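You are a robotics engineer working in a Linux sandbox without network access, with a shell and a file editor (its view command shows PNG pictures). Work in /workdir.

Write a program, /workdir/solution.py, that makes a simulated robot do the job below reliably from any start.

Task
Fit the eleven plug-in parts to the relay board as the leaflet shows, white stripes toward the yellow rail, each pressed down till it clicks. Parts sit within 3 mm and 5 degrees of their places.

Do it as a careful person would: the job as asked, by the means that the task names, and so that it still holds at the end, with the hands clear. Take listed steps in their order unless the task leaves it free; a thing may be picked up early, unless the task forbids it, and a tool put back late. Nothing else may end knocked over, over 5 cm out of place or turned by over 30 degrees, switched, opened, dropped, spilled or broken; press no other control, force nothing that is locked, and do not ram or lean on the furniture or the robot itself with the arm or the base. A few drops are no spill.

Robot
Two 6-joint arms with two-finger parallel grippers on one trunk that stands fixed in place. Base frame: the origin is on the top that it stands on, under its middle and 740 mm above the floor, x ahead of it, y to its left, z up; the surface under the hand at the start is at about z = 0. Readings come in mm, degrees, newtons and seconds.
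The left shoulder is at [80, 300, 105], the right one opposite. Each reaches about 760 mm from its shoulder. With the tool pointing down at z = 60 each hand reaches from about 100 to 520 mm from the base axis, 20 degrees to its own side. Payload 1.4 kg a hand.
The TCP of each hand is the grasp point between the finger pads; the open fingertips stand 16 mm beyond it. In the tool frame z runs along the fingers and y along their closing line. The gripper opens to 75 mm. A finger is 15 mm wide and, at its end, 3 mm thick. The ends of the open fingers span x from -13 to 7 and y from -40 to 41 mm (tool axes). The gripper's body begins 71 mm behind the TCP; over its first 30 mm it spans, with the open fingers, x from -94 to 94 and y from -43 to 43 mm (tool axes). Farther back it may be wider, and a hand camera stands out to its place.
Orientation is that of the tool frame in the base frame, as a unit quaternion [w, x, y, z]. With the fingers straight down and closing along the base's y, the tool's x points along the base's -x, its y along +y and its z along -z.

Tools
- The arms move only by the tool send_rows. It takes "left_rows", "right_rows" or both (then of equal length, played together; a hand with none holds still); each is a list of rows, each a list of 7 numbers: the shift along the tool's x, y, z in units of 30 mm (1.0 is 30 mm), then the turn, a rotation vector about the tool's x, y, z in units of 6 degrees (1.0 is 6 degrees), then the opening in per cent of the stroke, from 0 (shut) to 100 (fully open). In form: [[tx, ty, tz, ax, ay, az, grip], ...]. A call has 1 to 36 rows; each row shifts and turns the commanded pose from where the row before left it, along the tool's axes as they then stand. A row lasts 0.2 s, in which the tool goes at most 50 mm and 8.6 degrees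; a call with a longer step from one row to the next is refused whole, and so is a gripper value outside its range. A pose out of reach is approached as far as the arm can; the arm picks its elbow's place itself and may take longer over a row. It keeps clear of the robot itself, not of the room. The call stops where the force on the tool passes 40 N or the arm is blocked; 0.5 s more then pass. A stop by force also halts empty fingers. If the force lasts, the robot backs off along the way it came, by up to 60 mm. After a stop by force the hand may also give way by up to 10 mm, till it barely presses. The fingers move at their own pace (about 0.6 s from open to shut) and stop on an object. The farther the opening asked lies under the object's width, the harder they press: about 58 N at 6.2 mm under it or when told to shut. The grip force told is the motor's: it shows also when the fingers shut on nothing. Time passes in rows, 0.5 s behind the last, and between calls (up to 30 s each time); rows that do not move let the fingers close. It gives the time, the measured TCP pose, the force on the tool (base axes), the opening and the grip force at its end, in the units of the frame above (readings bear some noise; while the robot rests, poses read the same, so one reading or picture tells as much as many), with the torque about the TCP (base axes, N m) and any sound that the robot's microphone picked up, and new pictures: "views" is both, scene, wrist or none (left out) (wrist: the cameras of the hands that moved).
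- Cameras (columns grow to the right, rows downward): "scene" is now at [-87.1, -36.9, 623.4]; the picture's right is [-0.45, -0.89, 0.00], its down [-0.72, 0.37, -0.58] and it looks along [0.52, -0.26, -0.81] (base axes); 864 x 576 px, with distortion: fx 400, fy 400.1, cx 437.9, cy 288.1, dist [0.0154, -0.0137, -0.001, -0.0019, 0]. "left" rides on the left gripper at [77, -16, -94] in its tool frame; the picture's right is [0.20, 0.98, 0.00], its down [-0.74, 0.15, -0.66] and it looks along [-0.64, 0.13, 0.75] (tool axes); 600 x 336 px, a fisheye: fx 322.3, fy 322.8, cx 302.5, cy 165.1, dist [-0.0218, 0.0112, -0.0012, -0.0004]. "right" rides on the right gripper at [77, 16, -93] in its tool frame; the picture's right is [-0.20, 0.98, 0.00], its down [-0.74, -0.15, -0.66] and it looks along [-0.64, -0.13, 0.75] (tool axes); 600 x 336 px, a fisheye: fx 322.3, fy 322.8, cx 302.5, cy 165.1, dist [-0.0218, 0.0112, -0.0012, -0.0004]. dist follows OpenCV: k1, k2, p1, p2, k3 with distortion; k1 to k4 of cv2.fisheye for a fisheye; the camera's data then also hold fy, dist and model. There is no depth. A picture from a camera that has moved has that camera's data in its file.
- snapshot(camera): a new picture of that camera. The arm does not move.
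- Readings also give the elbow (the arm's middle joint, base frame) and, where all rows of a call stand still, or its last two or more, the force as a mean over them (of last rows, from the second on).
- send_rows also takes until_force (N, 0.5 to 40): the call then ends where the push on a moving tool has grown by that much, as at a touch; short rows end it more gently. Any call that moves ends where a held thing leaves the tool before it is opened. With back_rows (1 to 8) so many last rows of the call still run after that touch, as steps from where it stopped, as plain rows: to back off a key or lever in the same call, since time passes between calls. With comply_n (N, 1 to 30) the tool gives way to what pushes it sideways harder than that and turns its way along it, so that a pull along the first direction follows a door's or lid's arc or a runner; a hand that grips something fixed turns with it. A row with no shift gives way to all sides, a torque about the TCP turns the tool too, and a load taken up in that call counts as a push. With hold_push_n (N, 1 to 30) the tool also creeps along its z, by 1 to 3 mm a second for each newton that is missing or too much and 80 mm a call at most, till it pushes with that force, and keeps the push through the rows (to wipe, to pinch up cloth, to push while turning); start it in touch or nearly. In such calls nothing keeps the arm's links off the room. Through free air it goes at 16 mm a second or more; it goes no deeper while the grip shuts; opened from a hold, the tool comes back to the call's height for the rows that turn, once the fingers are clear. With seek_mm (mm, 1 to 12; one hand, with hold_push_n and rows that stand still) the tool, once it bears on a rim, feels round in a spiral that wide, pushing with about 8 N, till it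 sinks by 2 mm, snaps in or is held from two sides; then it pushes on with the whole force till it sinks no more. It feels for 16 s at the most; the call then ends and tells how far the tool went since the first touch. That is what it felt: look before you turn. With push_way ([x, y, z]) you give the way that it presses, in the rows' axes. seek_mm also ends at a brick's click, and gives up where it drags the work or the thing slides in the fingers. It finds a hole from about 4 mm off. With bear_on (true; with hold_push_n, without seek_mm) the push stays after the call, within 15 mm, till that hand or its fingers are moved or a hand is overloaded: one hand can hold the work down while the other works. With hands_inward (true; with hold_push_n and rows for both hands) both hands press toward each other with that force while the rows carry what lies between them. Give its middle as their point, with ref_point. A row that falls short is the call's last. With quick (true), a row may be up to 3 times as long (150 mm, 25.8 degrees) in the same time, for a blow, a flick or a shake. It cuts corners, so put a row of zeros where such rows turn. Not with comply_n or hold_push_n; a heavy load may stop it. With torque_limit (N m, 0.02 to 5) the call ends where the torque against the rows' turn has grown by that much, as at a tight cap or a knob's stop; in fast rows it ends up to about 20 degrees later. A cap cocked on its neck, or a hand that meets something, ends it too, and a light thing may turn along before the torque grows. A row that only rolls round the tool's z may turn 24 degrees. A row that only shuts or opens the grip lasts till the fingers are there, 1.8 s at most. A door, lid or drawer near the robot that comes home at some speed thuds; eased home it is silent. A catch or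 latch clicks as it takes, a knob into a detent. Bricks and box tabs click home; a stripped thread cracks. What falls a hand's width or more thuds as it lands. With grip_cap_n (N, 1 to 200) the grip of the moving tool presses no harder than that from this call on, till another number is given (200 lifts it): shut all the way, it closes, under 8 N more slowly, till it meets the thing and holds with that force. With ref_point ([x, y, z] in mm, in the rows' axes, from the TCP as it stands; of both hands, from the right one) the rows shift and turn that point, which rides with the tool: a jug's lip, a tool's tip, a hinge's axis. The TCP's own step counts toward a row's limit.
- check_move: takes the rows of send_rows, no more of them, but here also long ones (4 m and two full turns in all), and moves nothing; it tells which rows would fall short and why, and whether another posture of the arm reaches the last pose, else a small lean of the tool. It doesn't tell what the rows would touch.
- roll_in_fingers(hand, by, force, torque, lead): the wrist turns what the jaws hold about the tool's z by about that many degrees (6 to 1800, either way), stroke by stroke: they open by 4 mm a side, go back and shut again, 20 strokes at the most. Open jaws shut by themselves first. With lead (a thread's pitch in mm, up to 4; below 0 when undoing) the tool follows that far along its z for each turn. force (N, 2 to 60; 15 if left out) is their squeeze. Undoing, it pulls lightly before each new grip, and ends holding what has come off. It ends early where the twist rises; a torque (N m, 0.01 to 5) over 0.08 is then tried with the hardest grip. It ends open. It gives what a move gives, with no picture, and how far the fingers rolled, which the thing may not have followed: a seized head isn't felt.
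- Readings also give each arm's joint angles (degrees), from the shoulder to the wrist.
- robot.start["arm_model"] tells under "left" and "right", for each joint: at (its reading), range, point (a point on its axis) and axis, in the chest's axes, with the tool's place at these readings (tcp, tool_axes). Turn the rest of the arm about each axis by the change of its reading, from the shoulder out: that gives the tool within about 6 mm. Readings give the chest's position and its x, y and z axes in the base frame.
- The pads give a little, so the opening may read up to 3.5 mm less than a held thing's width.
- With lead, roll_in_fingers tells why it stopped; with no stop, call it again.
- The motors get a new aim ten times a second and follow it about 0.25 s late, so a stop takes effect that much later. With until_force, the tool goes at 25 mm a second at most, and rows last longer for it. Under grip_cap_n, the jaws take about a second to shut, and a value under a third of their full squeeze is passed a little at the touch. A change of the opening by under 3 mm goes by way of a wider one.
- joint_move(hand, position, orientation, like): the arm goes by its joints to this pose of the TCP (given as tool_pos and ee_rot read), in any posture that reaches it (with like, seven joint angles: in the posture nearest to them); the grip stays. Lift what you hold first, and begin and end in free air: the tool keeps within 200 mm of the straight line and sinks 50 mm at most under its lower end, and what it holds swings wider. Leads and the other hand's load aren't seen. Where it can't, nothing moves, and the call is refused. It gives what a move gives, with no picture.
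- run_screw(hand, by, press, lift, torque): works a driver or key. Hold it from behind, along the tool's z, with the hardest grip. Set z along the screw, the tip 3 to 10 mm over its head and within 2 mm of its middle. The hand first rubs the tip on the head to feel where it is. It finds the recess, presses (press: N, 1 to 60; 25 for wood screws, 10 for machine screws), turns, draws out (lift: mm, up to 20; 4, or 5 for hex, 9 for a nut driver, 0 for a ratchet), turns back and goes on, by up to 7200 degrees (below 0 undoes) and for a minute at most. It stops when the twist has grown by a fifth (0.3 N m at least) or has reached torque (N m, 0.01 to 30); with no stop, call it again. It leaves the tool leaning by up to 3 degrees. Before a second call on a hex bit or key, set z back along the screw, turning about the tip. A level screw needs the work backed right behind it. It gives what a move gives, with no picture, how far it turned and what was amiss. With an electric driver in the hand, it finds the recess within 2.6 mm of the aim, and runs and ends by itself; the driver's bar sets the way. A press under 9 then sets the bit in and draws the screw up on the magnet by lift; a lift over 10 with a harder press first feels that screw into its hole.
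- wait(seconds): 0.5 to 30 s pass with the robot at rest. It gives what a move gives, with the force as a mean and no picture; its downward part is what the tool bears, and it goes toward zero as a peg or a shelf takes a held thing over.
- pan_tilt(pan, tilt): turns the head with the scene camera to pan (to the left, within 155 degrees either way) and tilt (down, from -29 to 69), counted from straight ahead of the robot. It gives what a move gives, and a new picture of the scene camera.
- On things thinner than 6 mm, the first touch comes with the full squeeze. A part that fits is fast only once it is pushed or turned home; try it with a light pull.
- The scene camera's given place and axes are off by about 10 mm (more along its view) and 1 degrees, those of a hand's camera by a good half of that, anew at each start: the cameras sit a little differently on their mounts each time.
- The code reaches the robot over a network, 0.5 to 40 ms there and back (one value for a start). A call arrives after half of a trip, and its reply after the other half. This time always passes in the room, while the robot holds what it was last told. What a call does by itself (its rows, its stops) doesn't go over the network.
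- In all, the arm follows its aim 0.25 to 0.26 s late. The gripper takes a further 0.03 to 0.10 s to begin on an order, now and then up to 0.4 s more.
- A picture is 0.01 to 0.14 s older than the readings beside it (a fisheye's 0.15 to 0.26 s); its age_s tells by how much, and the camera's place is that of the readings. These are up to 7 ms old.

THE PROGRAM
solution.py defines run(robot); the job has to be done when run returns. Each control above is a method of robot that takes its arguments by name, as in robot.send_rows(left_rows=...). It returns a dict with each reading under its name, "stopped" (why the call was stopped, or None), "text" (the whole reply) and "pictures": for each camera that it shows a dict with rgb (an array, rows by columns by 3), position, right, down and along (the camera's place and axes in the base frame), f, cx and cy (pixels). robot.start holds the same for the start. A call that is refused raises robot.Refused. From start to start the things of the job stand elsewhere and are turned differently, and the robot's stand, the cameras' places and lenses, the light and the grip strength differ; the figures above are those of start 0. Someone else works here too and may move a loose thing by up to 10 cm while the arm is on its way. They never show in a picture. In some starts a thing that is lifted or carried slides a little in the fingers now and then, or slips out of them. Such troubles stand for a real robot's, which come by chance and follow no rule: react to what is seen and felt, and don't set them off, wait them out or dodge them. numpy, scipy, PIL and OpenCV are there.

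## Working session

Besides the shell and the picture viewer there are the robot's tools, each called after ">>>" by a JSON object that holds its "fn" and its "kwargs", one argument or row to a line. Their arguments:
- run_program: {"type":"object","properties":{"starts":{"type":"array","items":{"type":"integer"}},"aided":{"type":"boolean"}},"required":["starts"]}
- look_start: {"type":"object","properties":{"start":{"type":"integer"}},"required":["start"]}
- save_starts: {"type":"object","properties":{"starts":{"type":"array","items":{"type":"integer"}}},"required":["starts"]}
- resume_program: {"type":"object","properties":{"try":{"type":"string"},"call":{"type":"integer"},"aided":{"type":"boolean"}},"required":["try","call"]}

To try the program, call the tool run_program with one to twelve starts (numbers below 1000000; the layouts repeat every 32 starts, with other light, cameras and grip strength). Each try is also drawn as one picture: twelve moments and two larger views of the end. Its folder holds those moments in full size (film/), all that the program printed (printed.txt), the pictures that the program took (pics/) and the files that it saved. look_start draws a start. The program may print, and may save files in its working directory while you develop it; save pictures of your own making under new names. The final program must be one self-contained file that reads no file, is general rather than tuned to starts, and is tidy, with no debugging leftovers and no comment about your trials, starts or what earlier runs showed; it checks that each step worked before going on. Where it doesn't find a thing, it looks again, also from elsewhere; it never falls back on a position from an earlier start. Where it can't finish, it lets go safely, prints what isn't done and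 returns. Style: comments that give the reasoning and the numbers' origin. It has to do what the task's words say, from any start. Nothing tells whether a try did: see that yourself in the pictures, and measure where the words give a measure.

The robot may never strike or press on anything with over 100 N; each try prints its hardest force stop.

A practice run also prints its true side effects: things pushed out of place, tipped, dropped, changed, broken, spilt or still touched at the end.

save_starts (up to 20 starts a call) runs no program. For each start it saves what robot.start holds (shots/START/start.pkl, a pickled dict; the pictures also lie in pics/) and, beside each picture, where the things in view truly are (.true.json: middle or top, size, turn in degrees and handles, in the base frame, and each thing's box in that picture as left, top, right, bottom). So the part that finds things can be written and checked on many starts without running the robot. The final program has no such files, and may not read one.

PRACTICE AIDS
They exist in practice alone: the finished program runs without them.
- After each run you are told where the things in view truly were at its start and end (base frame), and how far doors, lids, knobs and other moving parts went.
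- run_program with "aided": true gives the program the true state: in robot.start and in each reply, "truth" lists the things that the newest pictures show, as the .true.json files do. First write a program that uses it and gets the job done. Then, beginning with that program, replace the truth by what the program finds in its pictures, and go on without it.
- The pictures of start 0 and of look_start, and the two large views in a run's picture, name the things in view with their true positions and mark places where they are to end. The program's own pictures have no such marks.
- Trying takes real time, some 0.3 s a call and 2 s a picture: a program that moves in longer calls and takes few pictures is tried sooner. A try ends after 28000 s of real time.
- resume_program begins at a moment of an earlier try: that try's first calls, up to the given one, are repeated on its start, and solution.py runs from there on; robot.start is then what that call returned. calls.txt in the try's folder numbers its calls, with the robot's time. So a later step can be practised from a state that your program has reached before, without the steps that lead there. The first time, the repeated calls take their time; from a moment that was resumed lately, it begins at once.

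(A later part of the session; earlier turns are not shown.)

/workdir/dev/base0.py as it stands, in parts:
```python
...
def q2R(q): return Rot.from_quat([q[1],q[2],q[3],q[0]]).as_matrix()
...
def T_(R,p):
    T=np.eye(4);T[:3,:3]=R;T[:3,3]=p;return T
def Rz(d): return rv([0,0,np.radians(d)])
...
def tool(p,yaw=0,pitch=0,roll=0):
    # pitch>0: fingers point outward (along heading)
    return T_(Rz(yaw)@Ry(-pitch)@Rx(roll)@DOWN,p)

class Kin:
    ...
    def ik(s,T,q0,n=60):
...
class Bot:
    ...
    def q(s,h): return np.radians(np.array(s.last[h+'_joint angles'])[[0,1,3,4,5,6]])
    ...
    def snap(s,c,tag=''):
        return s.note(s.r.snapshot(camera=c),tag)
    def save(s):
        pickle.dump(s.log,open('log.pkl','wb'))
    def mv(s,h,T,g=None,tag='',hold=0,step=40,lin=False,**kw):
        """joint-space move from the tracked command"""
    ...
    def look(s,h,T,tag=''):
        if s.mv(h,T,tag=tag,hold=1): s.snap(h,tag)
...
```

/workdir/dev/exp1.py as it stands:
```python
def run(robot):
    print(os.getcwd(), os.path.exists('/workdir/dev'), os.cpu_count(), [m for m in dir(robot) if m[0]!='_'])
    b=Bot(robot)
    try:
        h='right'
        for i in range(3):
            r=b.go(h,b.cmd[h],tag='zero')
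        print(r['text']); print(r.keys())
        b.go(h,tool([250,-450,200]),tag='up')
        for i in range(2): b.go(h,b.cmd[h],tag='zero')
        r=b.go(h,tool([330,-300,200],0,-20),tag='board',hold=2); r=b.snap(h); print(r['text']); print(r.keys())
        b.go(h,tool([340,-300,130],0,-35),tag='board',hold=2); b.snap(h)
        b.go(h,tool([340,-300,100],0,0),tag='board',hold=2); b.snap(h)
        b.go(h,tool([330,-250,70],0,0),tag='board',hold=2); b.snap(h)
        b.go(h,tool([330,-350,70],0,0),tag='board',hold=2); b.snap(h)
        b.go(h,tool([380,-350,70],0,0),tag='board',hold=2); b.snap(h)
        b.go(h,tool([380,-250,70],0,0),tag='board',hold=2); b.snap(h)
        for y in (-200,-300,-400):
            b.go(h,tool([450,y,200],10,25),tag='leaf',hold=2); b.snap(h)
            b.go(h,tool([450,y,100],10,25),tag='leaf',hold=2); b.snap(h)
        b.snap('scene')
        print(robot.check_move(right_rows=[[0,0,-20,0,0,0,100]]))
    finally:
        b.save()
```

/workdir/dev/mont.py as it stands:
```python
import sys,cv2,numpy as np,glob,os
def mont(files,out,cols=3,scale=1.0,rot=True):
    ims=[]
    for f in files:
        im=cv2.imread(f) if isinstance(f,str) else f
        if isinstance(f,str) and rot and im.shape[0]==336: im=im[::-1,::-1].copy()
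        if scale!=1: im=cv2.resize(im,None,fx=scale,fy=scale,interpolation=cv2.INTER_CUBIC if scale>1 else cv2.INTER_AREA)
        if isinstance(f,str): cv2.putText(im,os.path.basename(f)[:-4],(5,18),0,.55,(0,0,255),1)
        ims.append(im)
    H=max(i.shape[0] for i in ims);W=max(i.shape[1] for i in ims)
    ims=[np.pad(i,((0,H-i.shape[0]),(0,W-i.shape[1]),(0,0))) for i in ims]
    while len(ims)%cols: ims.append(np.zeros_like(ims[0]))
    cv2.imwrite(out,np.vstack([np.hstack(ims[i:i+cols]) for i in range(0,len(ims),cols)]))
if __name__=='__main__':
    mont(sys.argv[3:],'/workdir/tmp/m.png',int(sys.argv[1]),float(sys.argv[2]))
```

View /workdir/tmp/m.png

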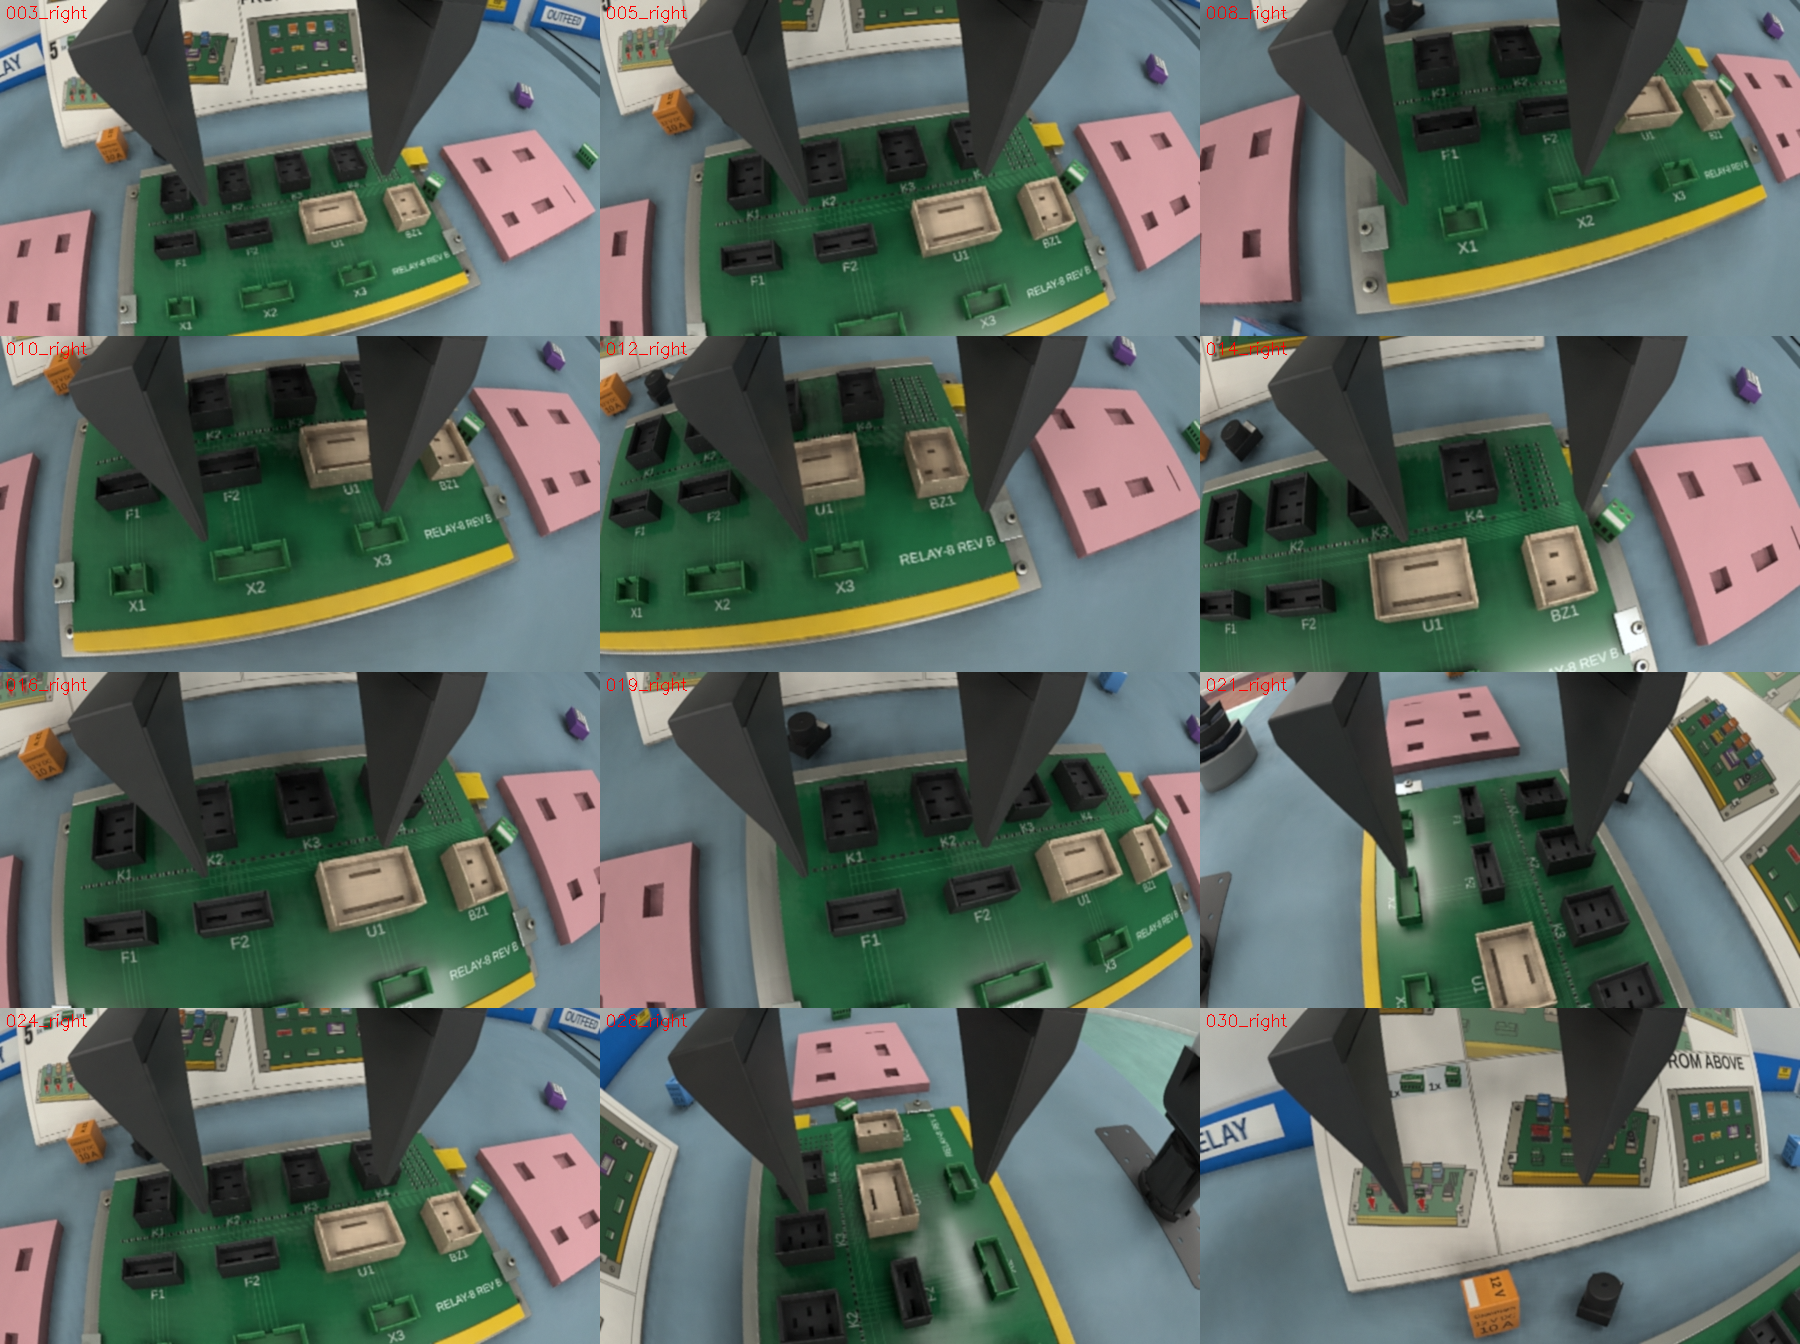

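```bash
cd /workdir; P=runs/005_start0/pics; python3 dev/mont.py 2 1.6 $P/032_right.png $P/035_right.png $P/037_right.png $P/039_right.png $P/045_right.png; python3 -c "
import cv2
m=cv2.imread('tmp/m.png'); s=cv2.imread('$P/046_scene.png'); s=cv2.resize(s[100:420,0:570],(960,537),interpolation=cv2.INTER_CUBIC); m[-537:,-960:]=s; cv2.imwrite('tmp/m.png',m)"
```

```text
(no output)
```

View /workdir/tmp/m.png

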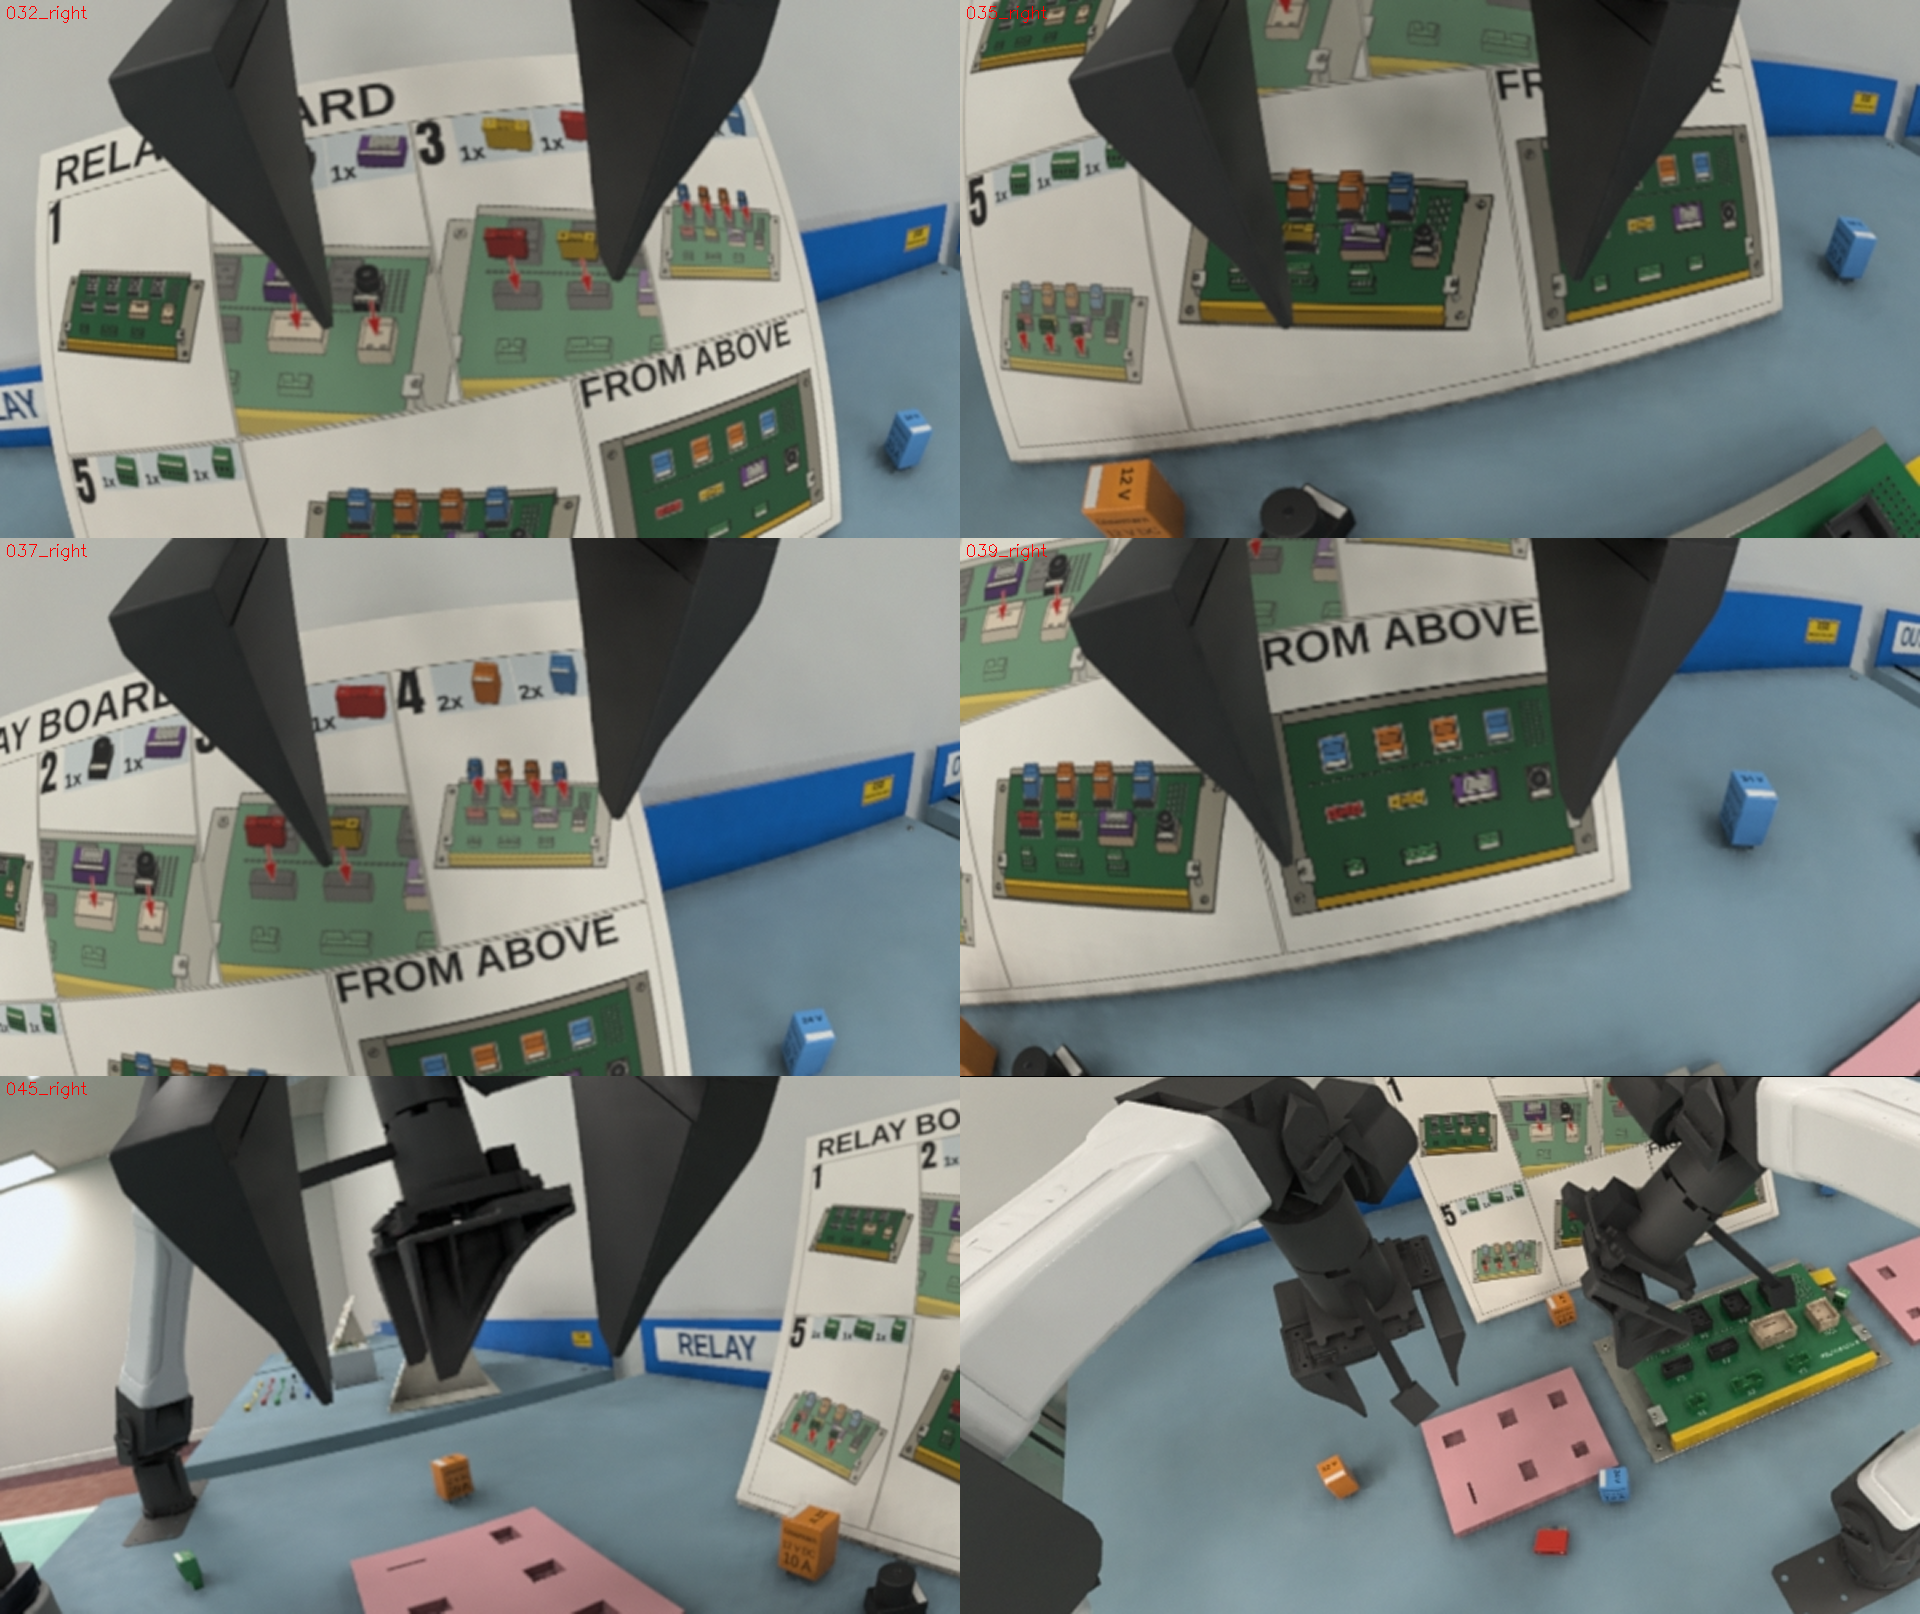

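```bash
cd /workdir; cat >> dev/base0.py <<'E'
class Cam:
    def __init__(s,p,T=None):
        s.img=p.get('rgb'); s.fish=p['model']=='fisheye'
        s.f=np.array([p['f'],p['fy']]);s.c=np.array([p['cx'],p['cy']]);s.d=np.array(p['dist'],float)
        R=np.array([p['right'],p['down'],p['along']]).T;u,_,v=np.linalg.svd(R)
        s.T=T_(u@v,p['position']) if T is None else T
    def pc(s,X):
        X=np.asarray(X,float)
        if s.fish:
            r=np.hypot(X[...,0],X[...,1])+1e-9;t=np.arctan2(r,X[...,2]);t2=t*t;k=s.d
            xy=X[...,:2]*(t*(1+t2*(k[0]+t2*(k[1]+t2*(k[2]+t2*k[3]))))/r)[...,None]
        else:
            z=np.maximum(X[...,2],1e-3);x=X[...,0]/z;y=X[...,1]/z;r2=np.minimum(x*x+y*y,3);k1,k2,p1,p2,k3=s.d
            g=1+r2*(k1+r2*(k2+r2*k3))
            xy=np.stack([x*g+2*p1*x*y+p2*(r2+2*x*x),y*g+p1*(r2+2*y*y)+2*p2*x*y],-1)
        return xy*s.f+s.c
    def proj(s,P): return s.pc((np.asarray(P,float)-s.T[:3,3])@s.T[:3,:3])
    def rayc(s,uv):
        uv=np.asarray(uv,float);sh=uv.shape[:-1]
        K=np.array([[s.f[0],0,s.c[0]],[0,s.f[1],s.c[1]],[0,0,1]])
        u=uv.reshape(-1,1,2)
        xy=(cv2.fisheye.undistortPoints(u,K,s.d) if s.fish else cv2.undistortPoints(u,K,s.d)).reshape(-1,2)
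        d=np.c_[xy,np.ones(len(xy))];d/=np.linalg.norm(d,axis=1)[:,None]
        return d.reshape(*sh,3)
    def ray(s,uv): return s.rayc(uv)@s.T[:3,:3].T
    def hit(s,uv,z=0):
        d=s.ray(uv);o=s.T[:3,3];return o+d*((z-o[2])/d[...,2])[...,None]
    def warp(s,P,interp=cv2.INTER_CUBIC):
        uv=s.proj(P).astype(np.float32);return cv2.remap(s.img,uv[...,0],uv[...,1],interp)
E
cat > /tmp/a.py <<'E'
import sys,json; sys.path.insert(0,'dev')
from base0 import *
from mont import mont
ims=[]
for s in range(32):
    d=pickle.load(open(f'shots/{s}/start.pkl','rb'))
    lf=[t for c in('scene','left','right') for t in json.load(open(f'shots/{s}/pics/000_{c}.true.json'))['things'] if t['name']=='leaflet']
    if not lf: continue
    t=lf[0];c=Cam(d['pictures']['scene'])
    u,v=np.meshgrid(np.arange(-220,220,1.15),np.arange(300,-10,-1.15))
    L=np.stack([u,-96+v*np.sin(np.radians(25)),v*np.cos(np.radians(25))],-1)
    P=L@Rz(t['yaw']).T+[*t['centre'][:2],0]
    im=c.warp(P)[:,:,::-1].copy();cv2.putText(im,str(s),(5,25),0,.8,(0,0,255),2);ims.append(im)
mont(ims[:25],'tmp/m.png',5)
E
python3 /tmp/a.py
```

```text
(no output)
```

View /workdir/tmp/m.png

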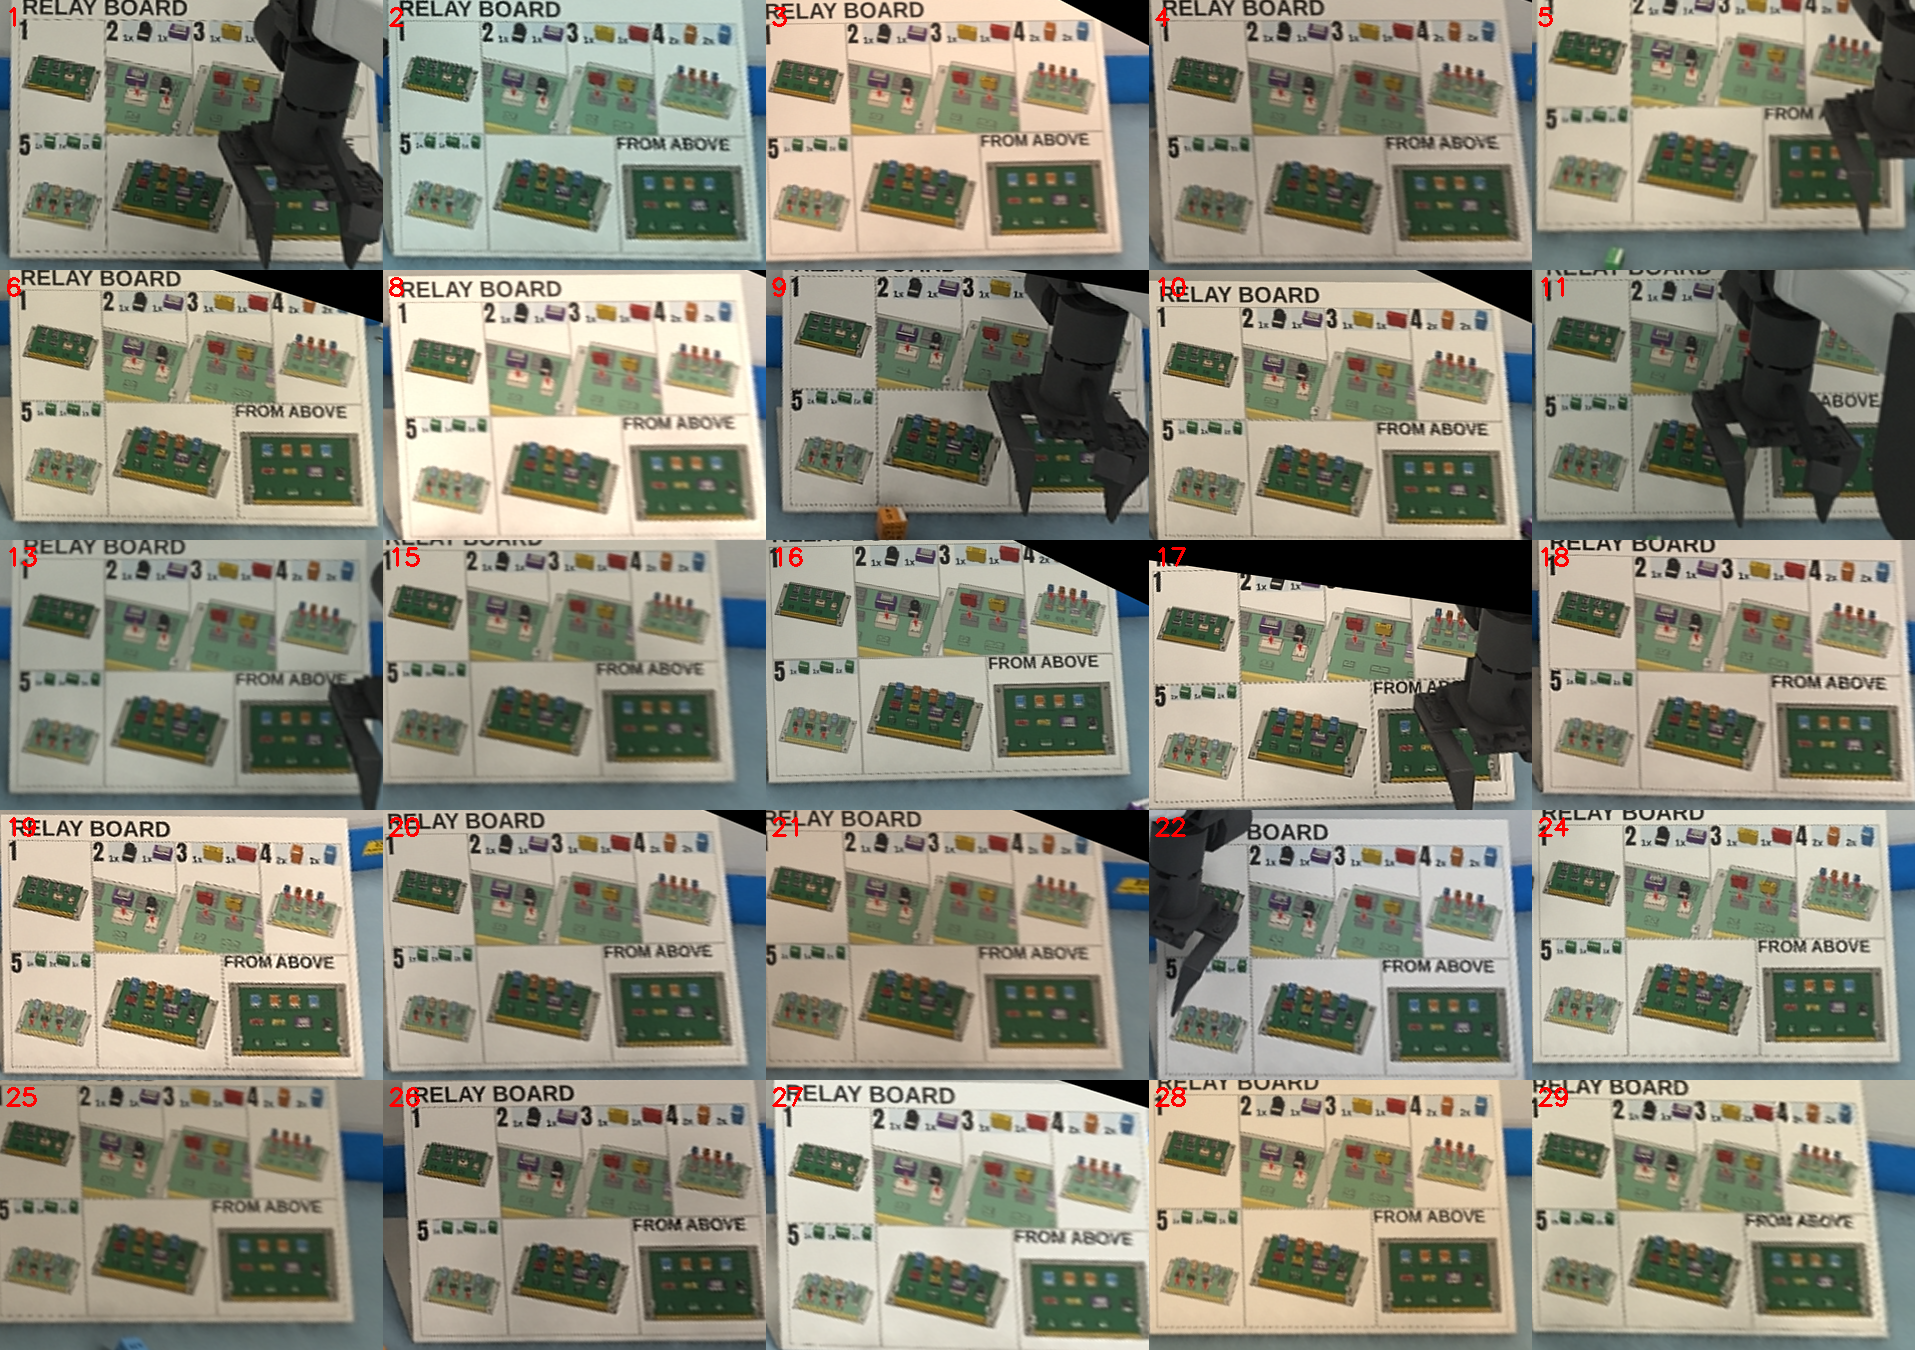

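```bash
cd /workdir; cat > dev/exp3.py <<'E'
def run(robot):
    b=Bot(robot)
    try:
        h='left'
        for g in (100,0):
          for pitch,spin in ((0,0),(30,0),(45,0),(60,0),(75,0),(60,90),(75,90),(75,-90),(60,115),(60,45)):
            if g==0 and pitch not in (0,45,75): continue
            r=400 if pitch<10 else 470
            p=np.array([60+r*np.cos(np.radians(-5)),300+r*np.sin(np.radians(-5)),125 if pitch else 60])
            T=tool(p,-5,pitch)@T_(Rz(spin),[0,0,0])
            if not b.mv(h,T,g=g,tag='over'): continue
            T2=T.copy();T2[2,3]=-15
            b.mv(h,T2,tag=f'TOUCH g{g} p{pitch} s{spin}',step=10,until_force=9)
            if pitch in (60,75) and spin in (0,90) and g: b.snap('scene')
            b.mv(h,T,tag='over')
        b.mv(h,tool([380,300,120],0,10),g=100)
        h='right'
        b.mv(h,tool([250,-450,150],0,10),tag='up')
        rng=np.random.default_rng(0);n=0
        while n<44:
            yaw=rng.uniform(-110,110) if n%2 else rng.uniform(-30,30)
            T=tool([rng.uniform(270,380),rng.uniform(-400,-200),rng.uniform(60,140)],0,rng.uniform(-20,25),rng.uniform(-12,12))@T_(Rz(yaw),[0,0,0])
            if b.kin[h].ik(T,b.q(h))[1]>.5: continue
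            b.look(h,T,tag='board');n+=1
    finally:
        b.save()
E
cat dev/base0.py dev/exp3.py > solution.py
```

```text
(no output)
```

>>> {"fn": "run_program", "kwargs": {
  "starts": [0]
}}

```text
start 0: the program ran to its end; ended at 219 s after 133 calls; force stops 0; side effects: none; picture: runs/006_start0/film.png
truly, at the start (base frame, mm): blue relay middle [231.0, -101.0, 19.0], turned 160.0 degrees; orange relay middle [473.0, -132.0, 19.0], turned -178.0 degrees; orange relay middle [359.0, 140.0, 19.0], turned -80.0 degrees; blue relay middle [538.0, -545.0, 19.0], turned -112.0 degrees; red fuse middle [211.0, -27.0, 5.0], turned -118.0 degrees; yellow fuse middle [386.0, -443.0, 9.0], turned 86.0 degrees; processor module middle [465.0, -698.0, 13.0], turned -38.0 degrees; plug-in buzzer middle [463.0, -197.0, 16.0], turned 47.0 degrees; three-way terminal block middle [344.0, -440.0, 17.0], turned -149.0 degrees; six-way terminal block middle [329.0, -723.0, 13.0], turned -167.0 degrees; four-way terminal block middle [130.0, 91.0, 13.0], turned -64.0 degrees; kitting block middle [325.0, -570.0, 6.0], turned -90.0 degrees; kitting block middle [325.0, -30.0, 6.0], turned -90.0 degrees
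truly, at the end (base frame, mm): blue relay middle [231.0, -101.0, 19.0], turned 160.0 degrees; orange relay middle [473.0, -132.0, 19.0], turned -178.0 degrees; orange relay middle [359.0, 140.0, 19.0], turned -80.0 degrees; blue relay middle [538.0, -545.0, 19.0], turned -112.0 degrees; red fuse middle [211.0, -27.0, 5.0], turned -118.0 degrees; yellow fuse middle [386.0, -443.0, 9.0], turned 86.0 degrees; processor module middle [465.0, -698.0, 13.0], turned -38.0 degrees; plug-in buzzer middle [463.0, -197.0, 16.0], turned 47.0 degrees; three-way terminal block middle [344.0, -440.0, 17.0], turned -149.0 degrees; four-way terminal block middle [130.0, 91.0, 13.0], turned -64.0 degrees; kitting block middle [325.0, -570.0, 6.0], turned -90.0 degrees; leaflet middle [612.0, -246.0, 133.0], turned -89.0 degrees; kitting block middle [325.0, -30.0, 6.0], turned -90.0 degrees
9 None []
board right t163.2 p [ 370.1 -391.3  126. ] err [0.  0.1 0.2] [-0.44 -0.15 -0.41] F [-4.6, 1.8, -2.7] w 74.9 None []
board right t164.3 p [ 311.4 -385.4  112.5] err [ 1.2 -1.1  0.3] [-0.09  0.26 -0.6 ] F [2.0, -1.0, 0.6] w 74.9 None []
board right t169.0 p [ 284.6 -227.5   64.9] err [ 0.7 -0.5  0.1] [0.13 0.65 0.04] F [1.4, 0.4, 0.6] w 74.9 None []
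board right t172.8 p [ 378.1 -245.5   84.9] err [ 0.7 -0.6  0.2] [-0.37 -0.21 -0.06] F [-2.8, 1.0, -0.2] w 74.9 None []
board right t176.3 p [ 328.6 -330.2  138.9] err [ 2.4  0.9 -0.7] [ 0.11 -0.21  0.59] F [1.2, -0.2, 0.2] w 74.9 None []
board right t179.2 p [ 360.5 -267.7  135.5] err [ 1.1 -1.3 -1.2] [-0.41  0.36 -0.72] F [2.8, -0.7, 1.7] w 74.9 None []
board right t181.8 p [ 299.7 -371.1  113.6] err [ 2.5  0.7 -0. ] [ 0.13 -0.32  0.22] F [0.2, 0.2, 0.8] w 74.9 None []
board right t185.2 p [ 370.8 -289.2  106.7] err [ 0.7 -1.5  0.4] [-0.46 -0.44 -0.52] F [-1.6, -0.9, -0.5] w 74.9 None []
board right t186.8 p [ 280.9 -205.4  104.6] err [ 1.1 -1.8 -1.1] [-0.36  0.22  0.19] F [1.0, -1.3, 0.8] w 74.9 None []
board right t189.0 p [ 335.7 -335.1   74.5] err [ 0.8  1.  -0.5] [0.23 0.33 0.22] F [2.1, 0.6, 0.4] w 74.9 None []
board right t190.6 p [ 336.9 -209.7   65.3] err [ 0.7 -2.2 -0.5] [-0.01 -0.33 -0.45] F [-1.5, -1.0, -0.7] w 74.9 None []
board right t192.2 p [ 325.1 -217.3  120.4] err [ 3.1  0.2 -0.9] [0.03 0.43 0.04] F [0.6, 0.2, 0.8] w 74.9 None []
board right t196.7 p [ 280.  -226.4  111.1] err [ 2.3 -0.2  0.4] [-0.1  -0.56 -0.53] F [1.6, 0.3, 1.1] w 74.9 None []
board right t200.7 p [ 303.9 -258.5   96.4] err [-1.1 -0.7 -0.4] [-0.42  0.13  0.6 ] F [-3.5, -0.3, -1.9] w 74.9 None []
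board right t204.5 p [ 334.6 -360.8  123.4] err [ 0.9 -0.2 -1.3] [-0.21  0.17 -0.03] F [0.3, 0.4, -0.4] w 74.9 None []
board right t207.6 p [ 376.6 -240.6   99.5] err [ 0.7 -0.8  1. ] [-0.03  0.1  -0.06] F [1.2, -0.8, 0.1] w 74.9 None []
board right t210.2 p [ 371.3 -386.5  127.7] err [0.8 0.4 0.9] [-0.04 -0.19  0.28] F [3.9, -0.2, 1.2] w 74.9 None []
board right t211.7 p [ 356.5 -304.4   93.2] err [ 0.6 -1.5 -0.6] [ 0.18  0.41 -0.18] F [4.1, 0.1, 1.0] w 74.9 None []
board right t213.1 p [ 357.2 -243.2   85.3] err [ 0.4 -3.  -0.5] [-0.37  0.02 -0.14] F [-1.3, -1.2, -1.0] w 74.9 None []
board right t215.7 p [ 316.6 -291.3   68.4] err [ 0.7  0.4 -0.6] [-0.21 -0.17 -0.23] F [-1.2, 0.2, -0.5] w 74.9 None []
board right t218.8 p [ 362.4 -371.5  113.4] err [-1.3  0.7 -2.9] [-0.22  0.96  0.12] F [-1.0, 0.0, -0.9] w 74.9 None []
```

```bash
cd /workdir; R=$(ls -d runs/*start0 | tail -1); echo $R; grep -E "TOUCH|UNRE" $R/printed.txt | cut -c1-250; ls $R/pics/*scene.png
```

```text
runs/006_start0
TOUCH g100 p0 s0 left t4.3 p [457.9 265.7  17.7] err [-0.6  0.6 32.7] [0.35 0.1  0.3 ] F [-2.7, 0.2, 0.9] w 74.7 stopped in row 7 (left hand): the force on the tool changed by as much as was asked; the commanded pose now lies on the row's line, as fa
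TOUCH g100 p30 s0 left t12.3 p [537.8 257.5  22.1] err [ 9.6 -1.5 37.1] [-0.33 -0.51 -0.06] F [-1.0, 0.0, 0.5] w 74.7 stopped in row 13 (left hand): the force on the tool changed by as much as was asked; the commanded pose now lies on the row's line,
TOUCH g100 p45 s0 left t19.9 p [535.  258.4  22.8] err [ 6.8 -0.6 37.8] [0.07 0.18 0.06] F [-1.0, 0.7, 0.4] w 74.7 stopped in row 13 (left hand): the force on the tool changed by as much as was asked; the commanded pose now lies on the row's line, as
TOUCH g100 p60 s0 left t26.9 p [537.9 258.   36.3] err [ 9.7 -1.  51.3] [ 0.    0.2  -0.03] F [-0.5, -0.3, 0.5] w 74.7 stopped in row 12 (left hand): the force on the tool changed by as much as was asked; the commanded pose now lies on the row's line
TOUCH g100 p75 s0 left t32.4 p [538.9 257.7  75.6] err [10.7 -1.3 90.6] [-0.03  0.05 -0.23] F [-0.1, -0.3, 0.1] w 74.7 stopped in row 7 (left hand): the force on the tool changed by as much as was asked; the commanded pose now lies on the row's line,
TOUCH g100 p60 s90 left t41.0 p [538.1 257.3  52. ] err [ 9.9 -1.7 67. ] [-0.43 -0.99  0.  ] F [0.0, 0.1, -0.1] w 74.6 stopped in row 10 (left hand): the force on the tool changed by as much as was asked; the commanded pose now lies on the row's line
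TOUCH g100 p75 s90 left t47.8 p [542.9 255.   57.3] err [14.7 -4.  72.3] [-0.84 -2.73 -0.05] F [-0.1, 0.7, -2.0] w 74.7 stopped in row 10 (left hand): the force on the tool changed by as much as was asked; the commanded pose now lies on the row's lin
UNREACH over 546.0287948610023
TOUCH g100 p60 s115 left t54.1 p [538.8 255.8  62. ] err [10.6 -3.2 77. ] [ 0.22 -0.03  0.13] F [-0.9, -0.3, -1.3] w 74.6 stopped in row 8 (left hand): the force on the tool changed by as much as was asked; the commanded pose now lies on the row's li
TOUCH g100 p60 s45 left t62.7 p [537.5 257.2  45.5] err [ 9.3 -1.8 60.5] [ 0.07 -0.46 -0.22] F [-0.9, 0.1, -0.9] w 74.7 stopped in row 11 (left hand): the force on the tool changed by as much as was asked; the commanded pose now lies on the row's lin
TOUCH g0 p0 s0 left t69.7 p [458.3 265.3  16.9] err [-0.2  0.2 31.9] [ 0.04  0.92 -0.04] F [0.9, 0.2, 0.7] w 0.2 stopped in row 7 (left hand): the force on the tool changed by as much as was asked; the commanded pose now lies on the row's line, as fa
TOUCH g0 p45 s0 left t78.0 p [536.5 258.8  22.8] err [ 8.3 -0.2 37.8] [0.02 0.03 0.17] F [-0.5, 0.3, -0.6] w 0.2 stopped in row 13 (left hand): the force on the tool changed by as much as was asked; the commanded pose now lies on the row's line, as f
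TOUCH g0 p75 s0 left t83.8 p [539.3 258.3  75.1] err [11.1 -0.7 90.1] [-0.06  0.14  0.18] F [0.0, 0.5, -0.9] w 0.2 stopped in row 7 (left hand): the force on the tool changed by as much as was asked; the commanded pose now lies on the row's line, as 
TOUCH g0 p75 s90 left t92.9 p [537.7 258.3  31.1] err [ 9.5 -0.7 46.1] [-0.45 -0.72  0.08] F [0.1, -0.2, -2.7] w 0.2 stopped in row 12 (left hand): the force on the tool changed by as much as was asked; the commanded pose now lies on the row's line, 
UNREACH over 546.0289927807827
runs/006_start0/pics/000_scene.png
runs/006_start0/pics/016_scene.png
runs/006_start0/pics/021_scene.png
runs/006_start0/pics/026_scene.png
runs/006_start0/pics/031_scene.png
```

```bash
cd /workdir; cat > dev/ds.py <<'E'
import sys,json; sys.path.insert(0,'/workdir/dev')
from base0 import *
from mont import mont
def views(run,cam='right',tag=None):
    L=pickle.load(open(f'/workdir/runs/{run}/log.pkl','rb'));out=[];last={}
    prevq=None
    for t,r,c in L:
        if cam+'_tool_pos' in r:
            prev=last; last=r
        if cam in r.get('pictures',{}) and (tag is None or t==tag):
            C=Cam(r['pictures'][cam]);C.tag=t
            if cam!='scene':
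                C.tool=T_(q2R(last[cam+'_ee_rot']),last[cam+'_tool_pos']);C.q=np.radians(np.array(last[cam+'_joint angles'])[[0,1,3,4,5,6]])
                C.qprev=np.radians(np.array(prev[cam+'_joint angles'])[[0,1,3,4,5,6]]) if prev else C.q
                C.w=last[cam+'_width']
            C.truth=r.get('truth')
            out.append(C)
    return out
E
cat > /tmp/a.py <<'E'
import sys; sys.path.insert(0,'/workdir/dev')
from ds import *
V=views('005_start0',tag='board')
u,v=np.meshgrid(np.arange(-150,150,.33),np.arange(110,-110,-.33))
P=np.stack([340+v,-300-u,0*u+16],-1)
ims=[]
for i in (0,1,3,6):
    im=V[i].warp(P)[:,:,::-1].copy()
    for a in range(-140,150,20): cv2.putText(im,str(a),(int((a+150)/.33)-10,12),0,.4,(0,0,255)); cv2.line(im,(int((a+150)/.33),14),(int((a+150)/.33),22),(0,0,255))
    for a in range(-100,110,20): cv2.putText(im,str(a),(12,int((110-a)/.33)+4),0,.4,(0,0,255)); cv2.line(im,(0,int((110-a)/.33)),(10,int((110-a)/.33)),(0,0,255))
    ims.append(im)
mont(ims,'tmp/m.png',2)
print(np.linalg.inv(V[0].tool)@V[0].T)
print(np.linalg.inv(V[5].tool)@V[5].T)
E
python3 /tmp/a.py
```

```text
[[ -0.2   -0.74  -0.64  77.92]
 [  0.98  -0.15  -0.13  15.93]
 [ -0.    -0.66   0.75 -93.96]
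 [  0.     0.     0.     1.  ]]
[[ -0.2   -0.74  -0.64  78.24]
 [  0.98  -0.15  -0.13  15.82]
 [  0.    -0.66   0.75 -93.66]
 [  0.     0.     0.     1.  ]]
```

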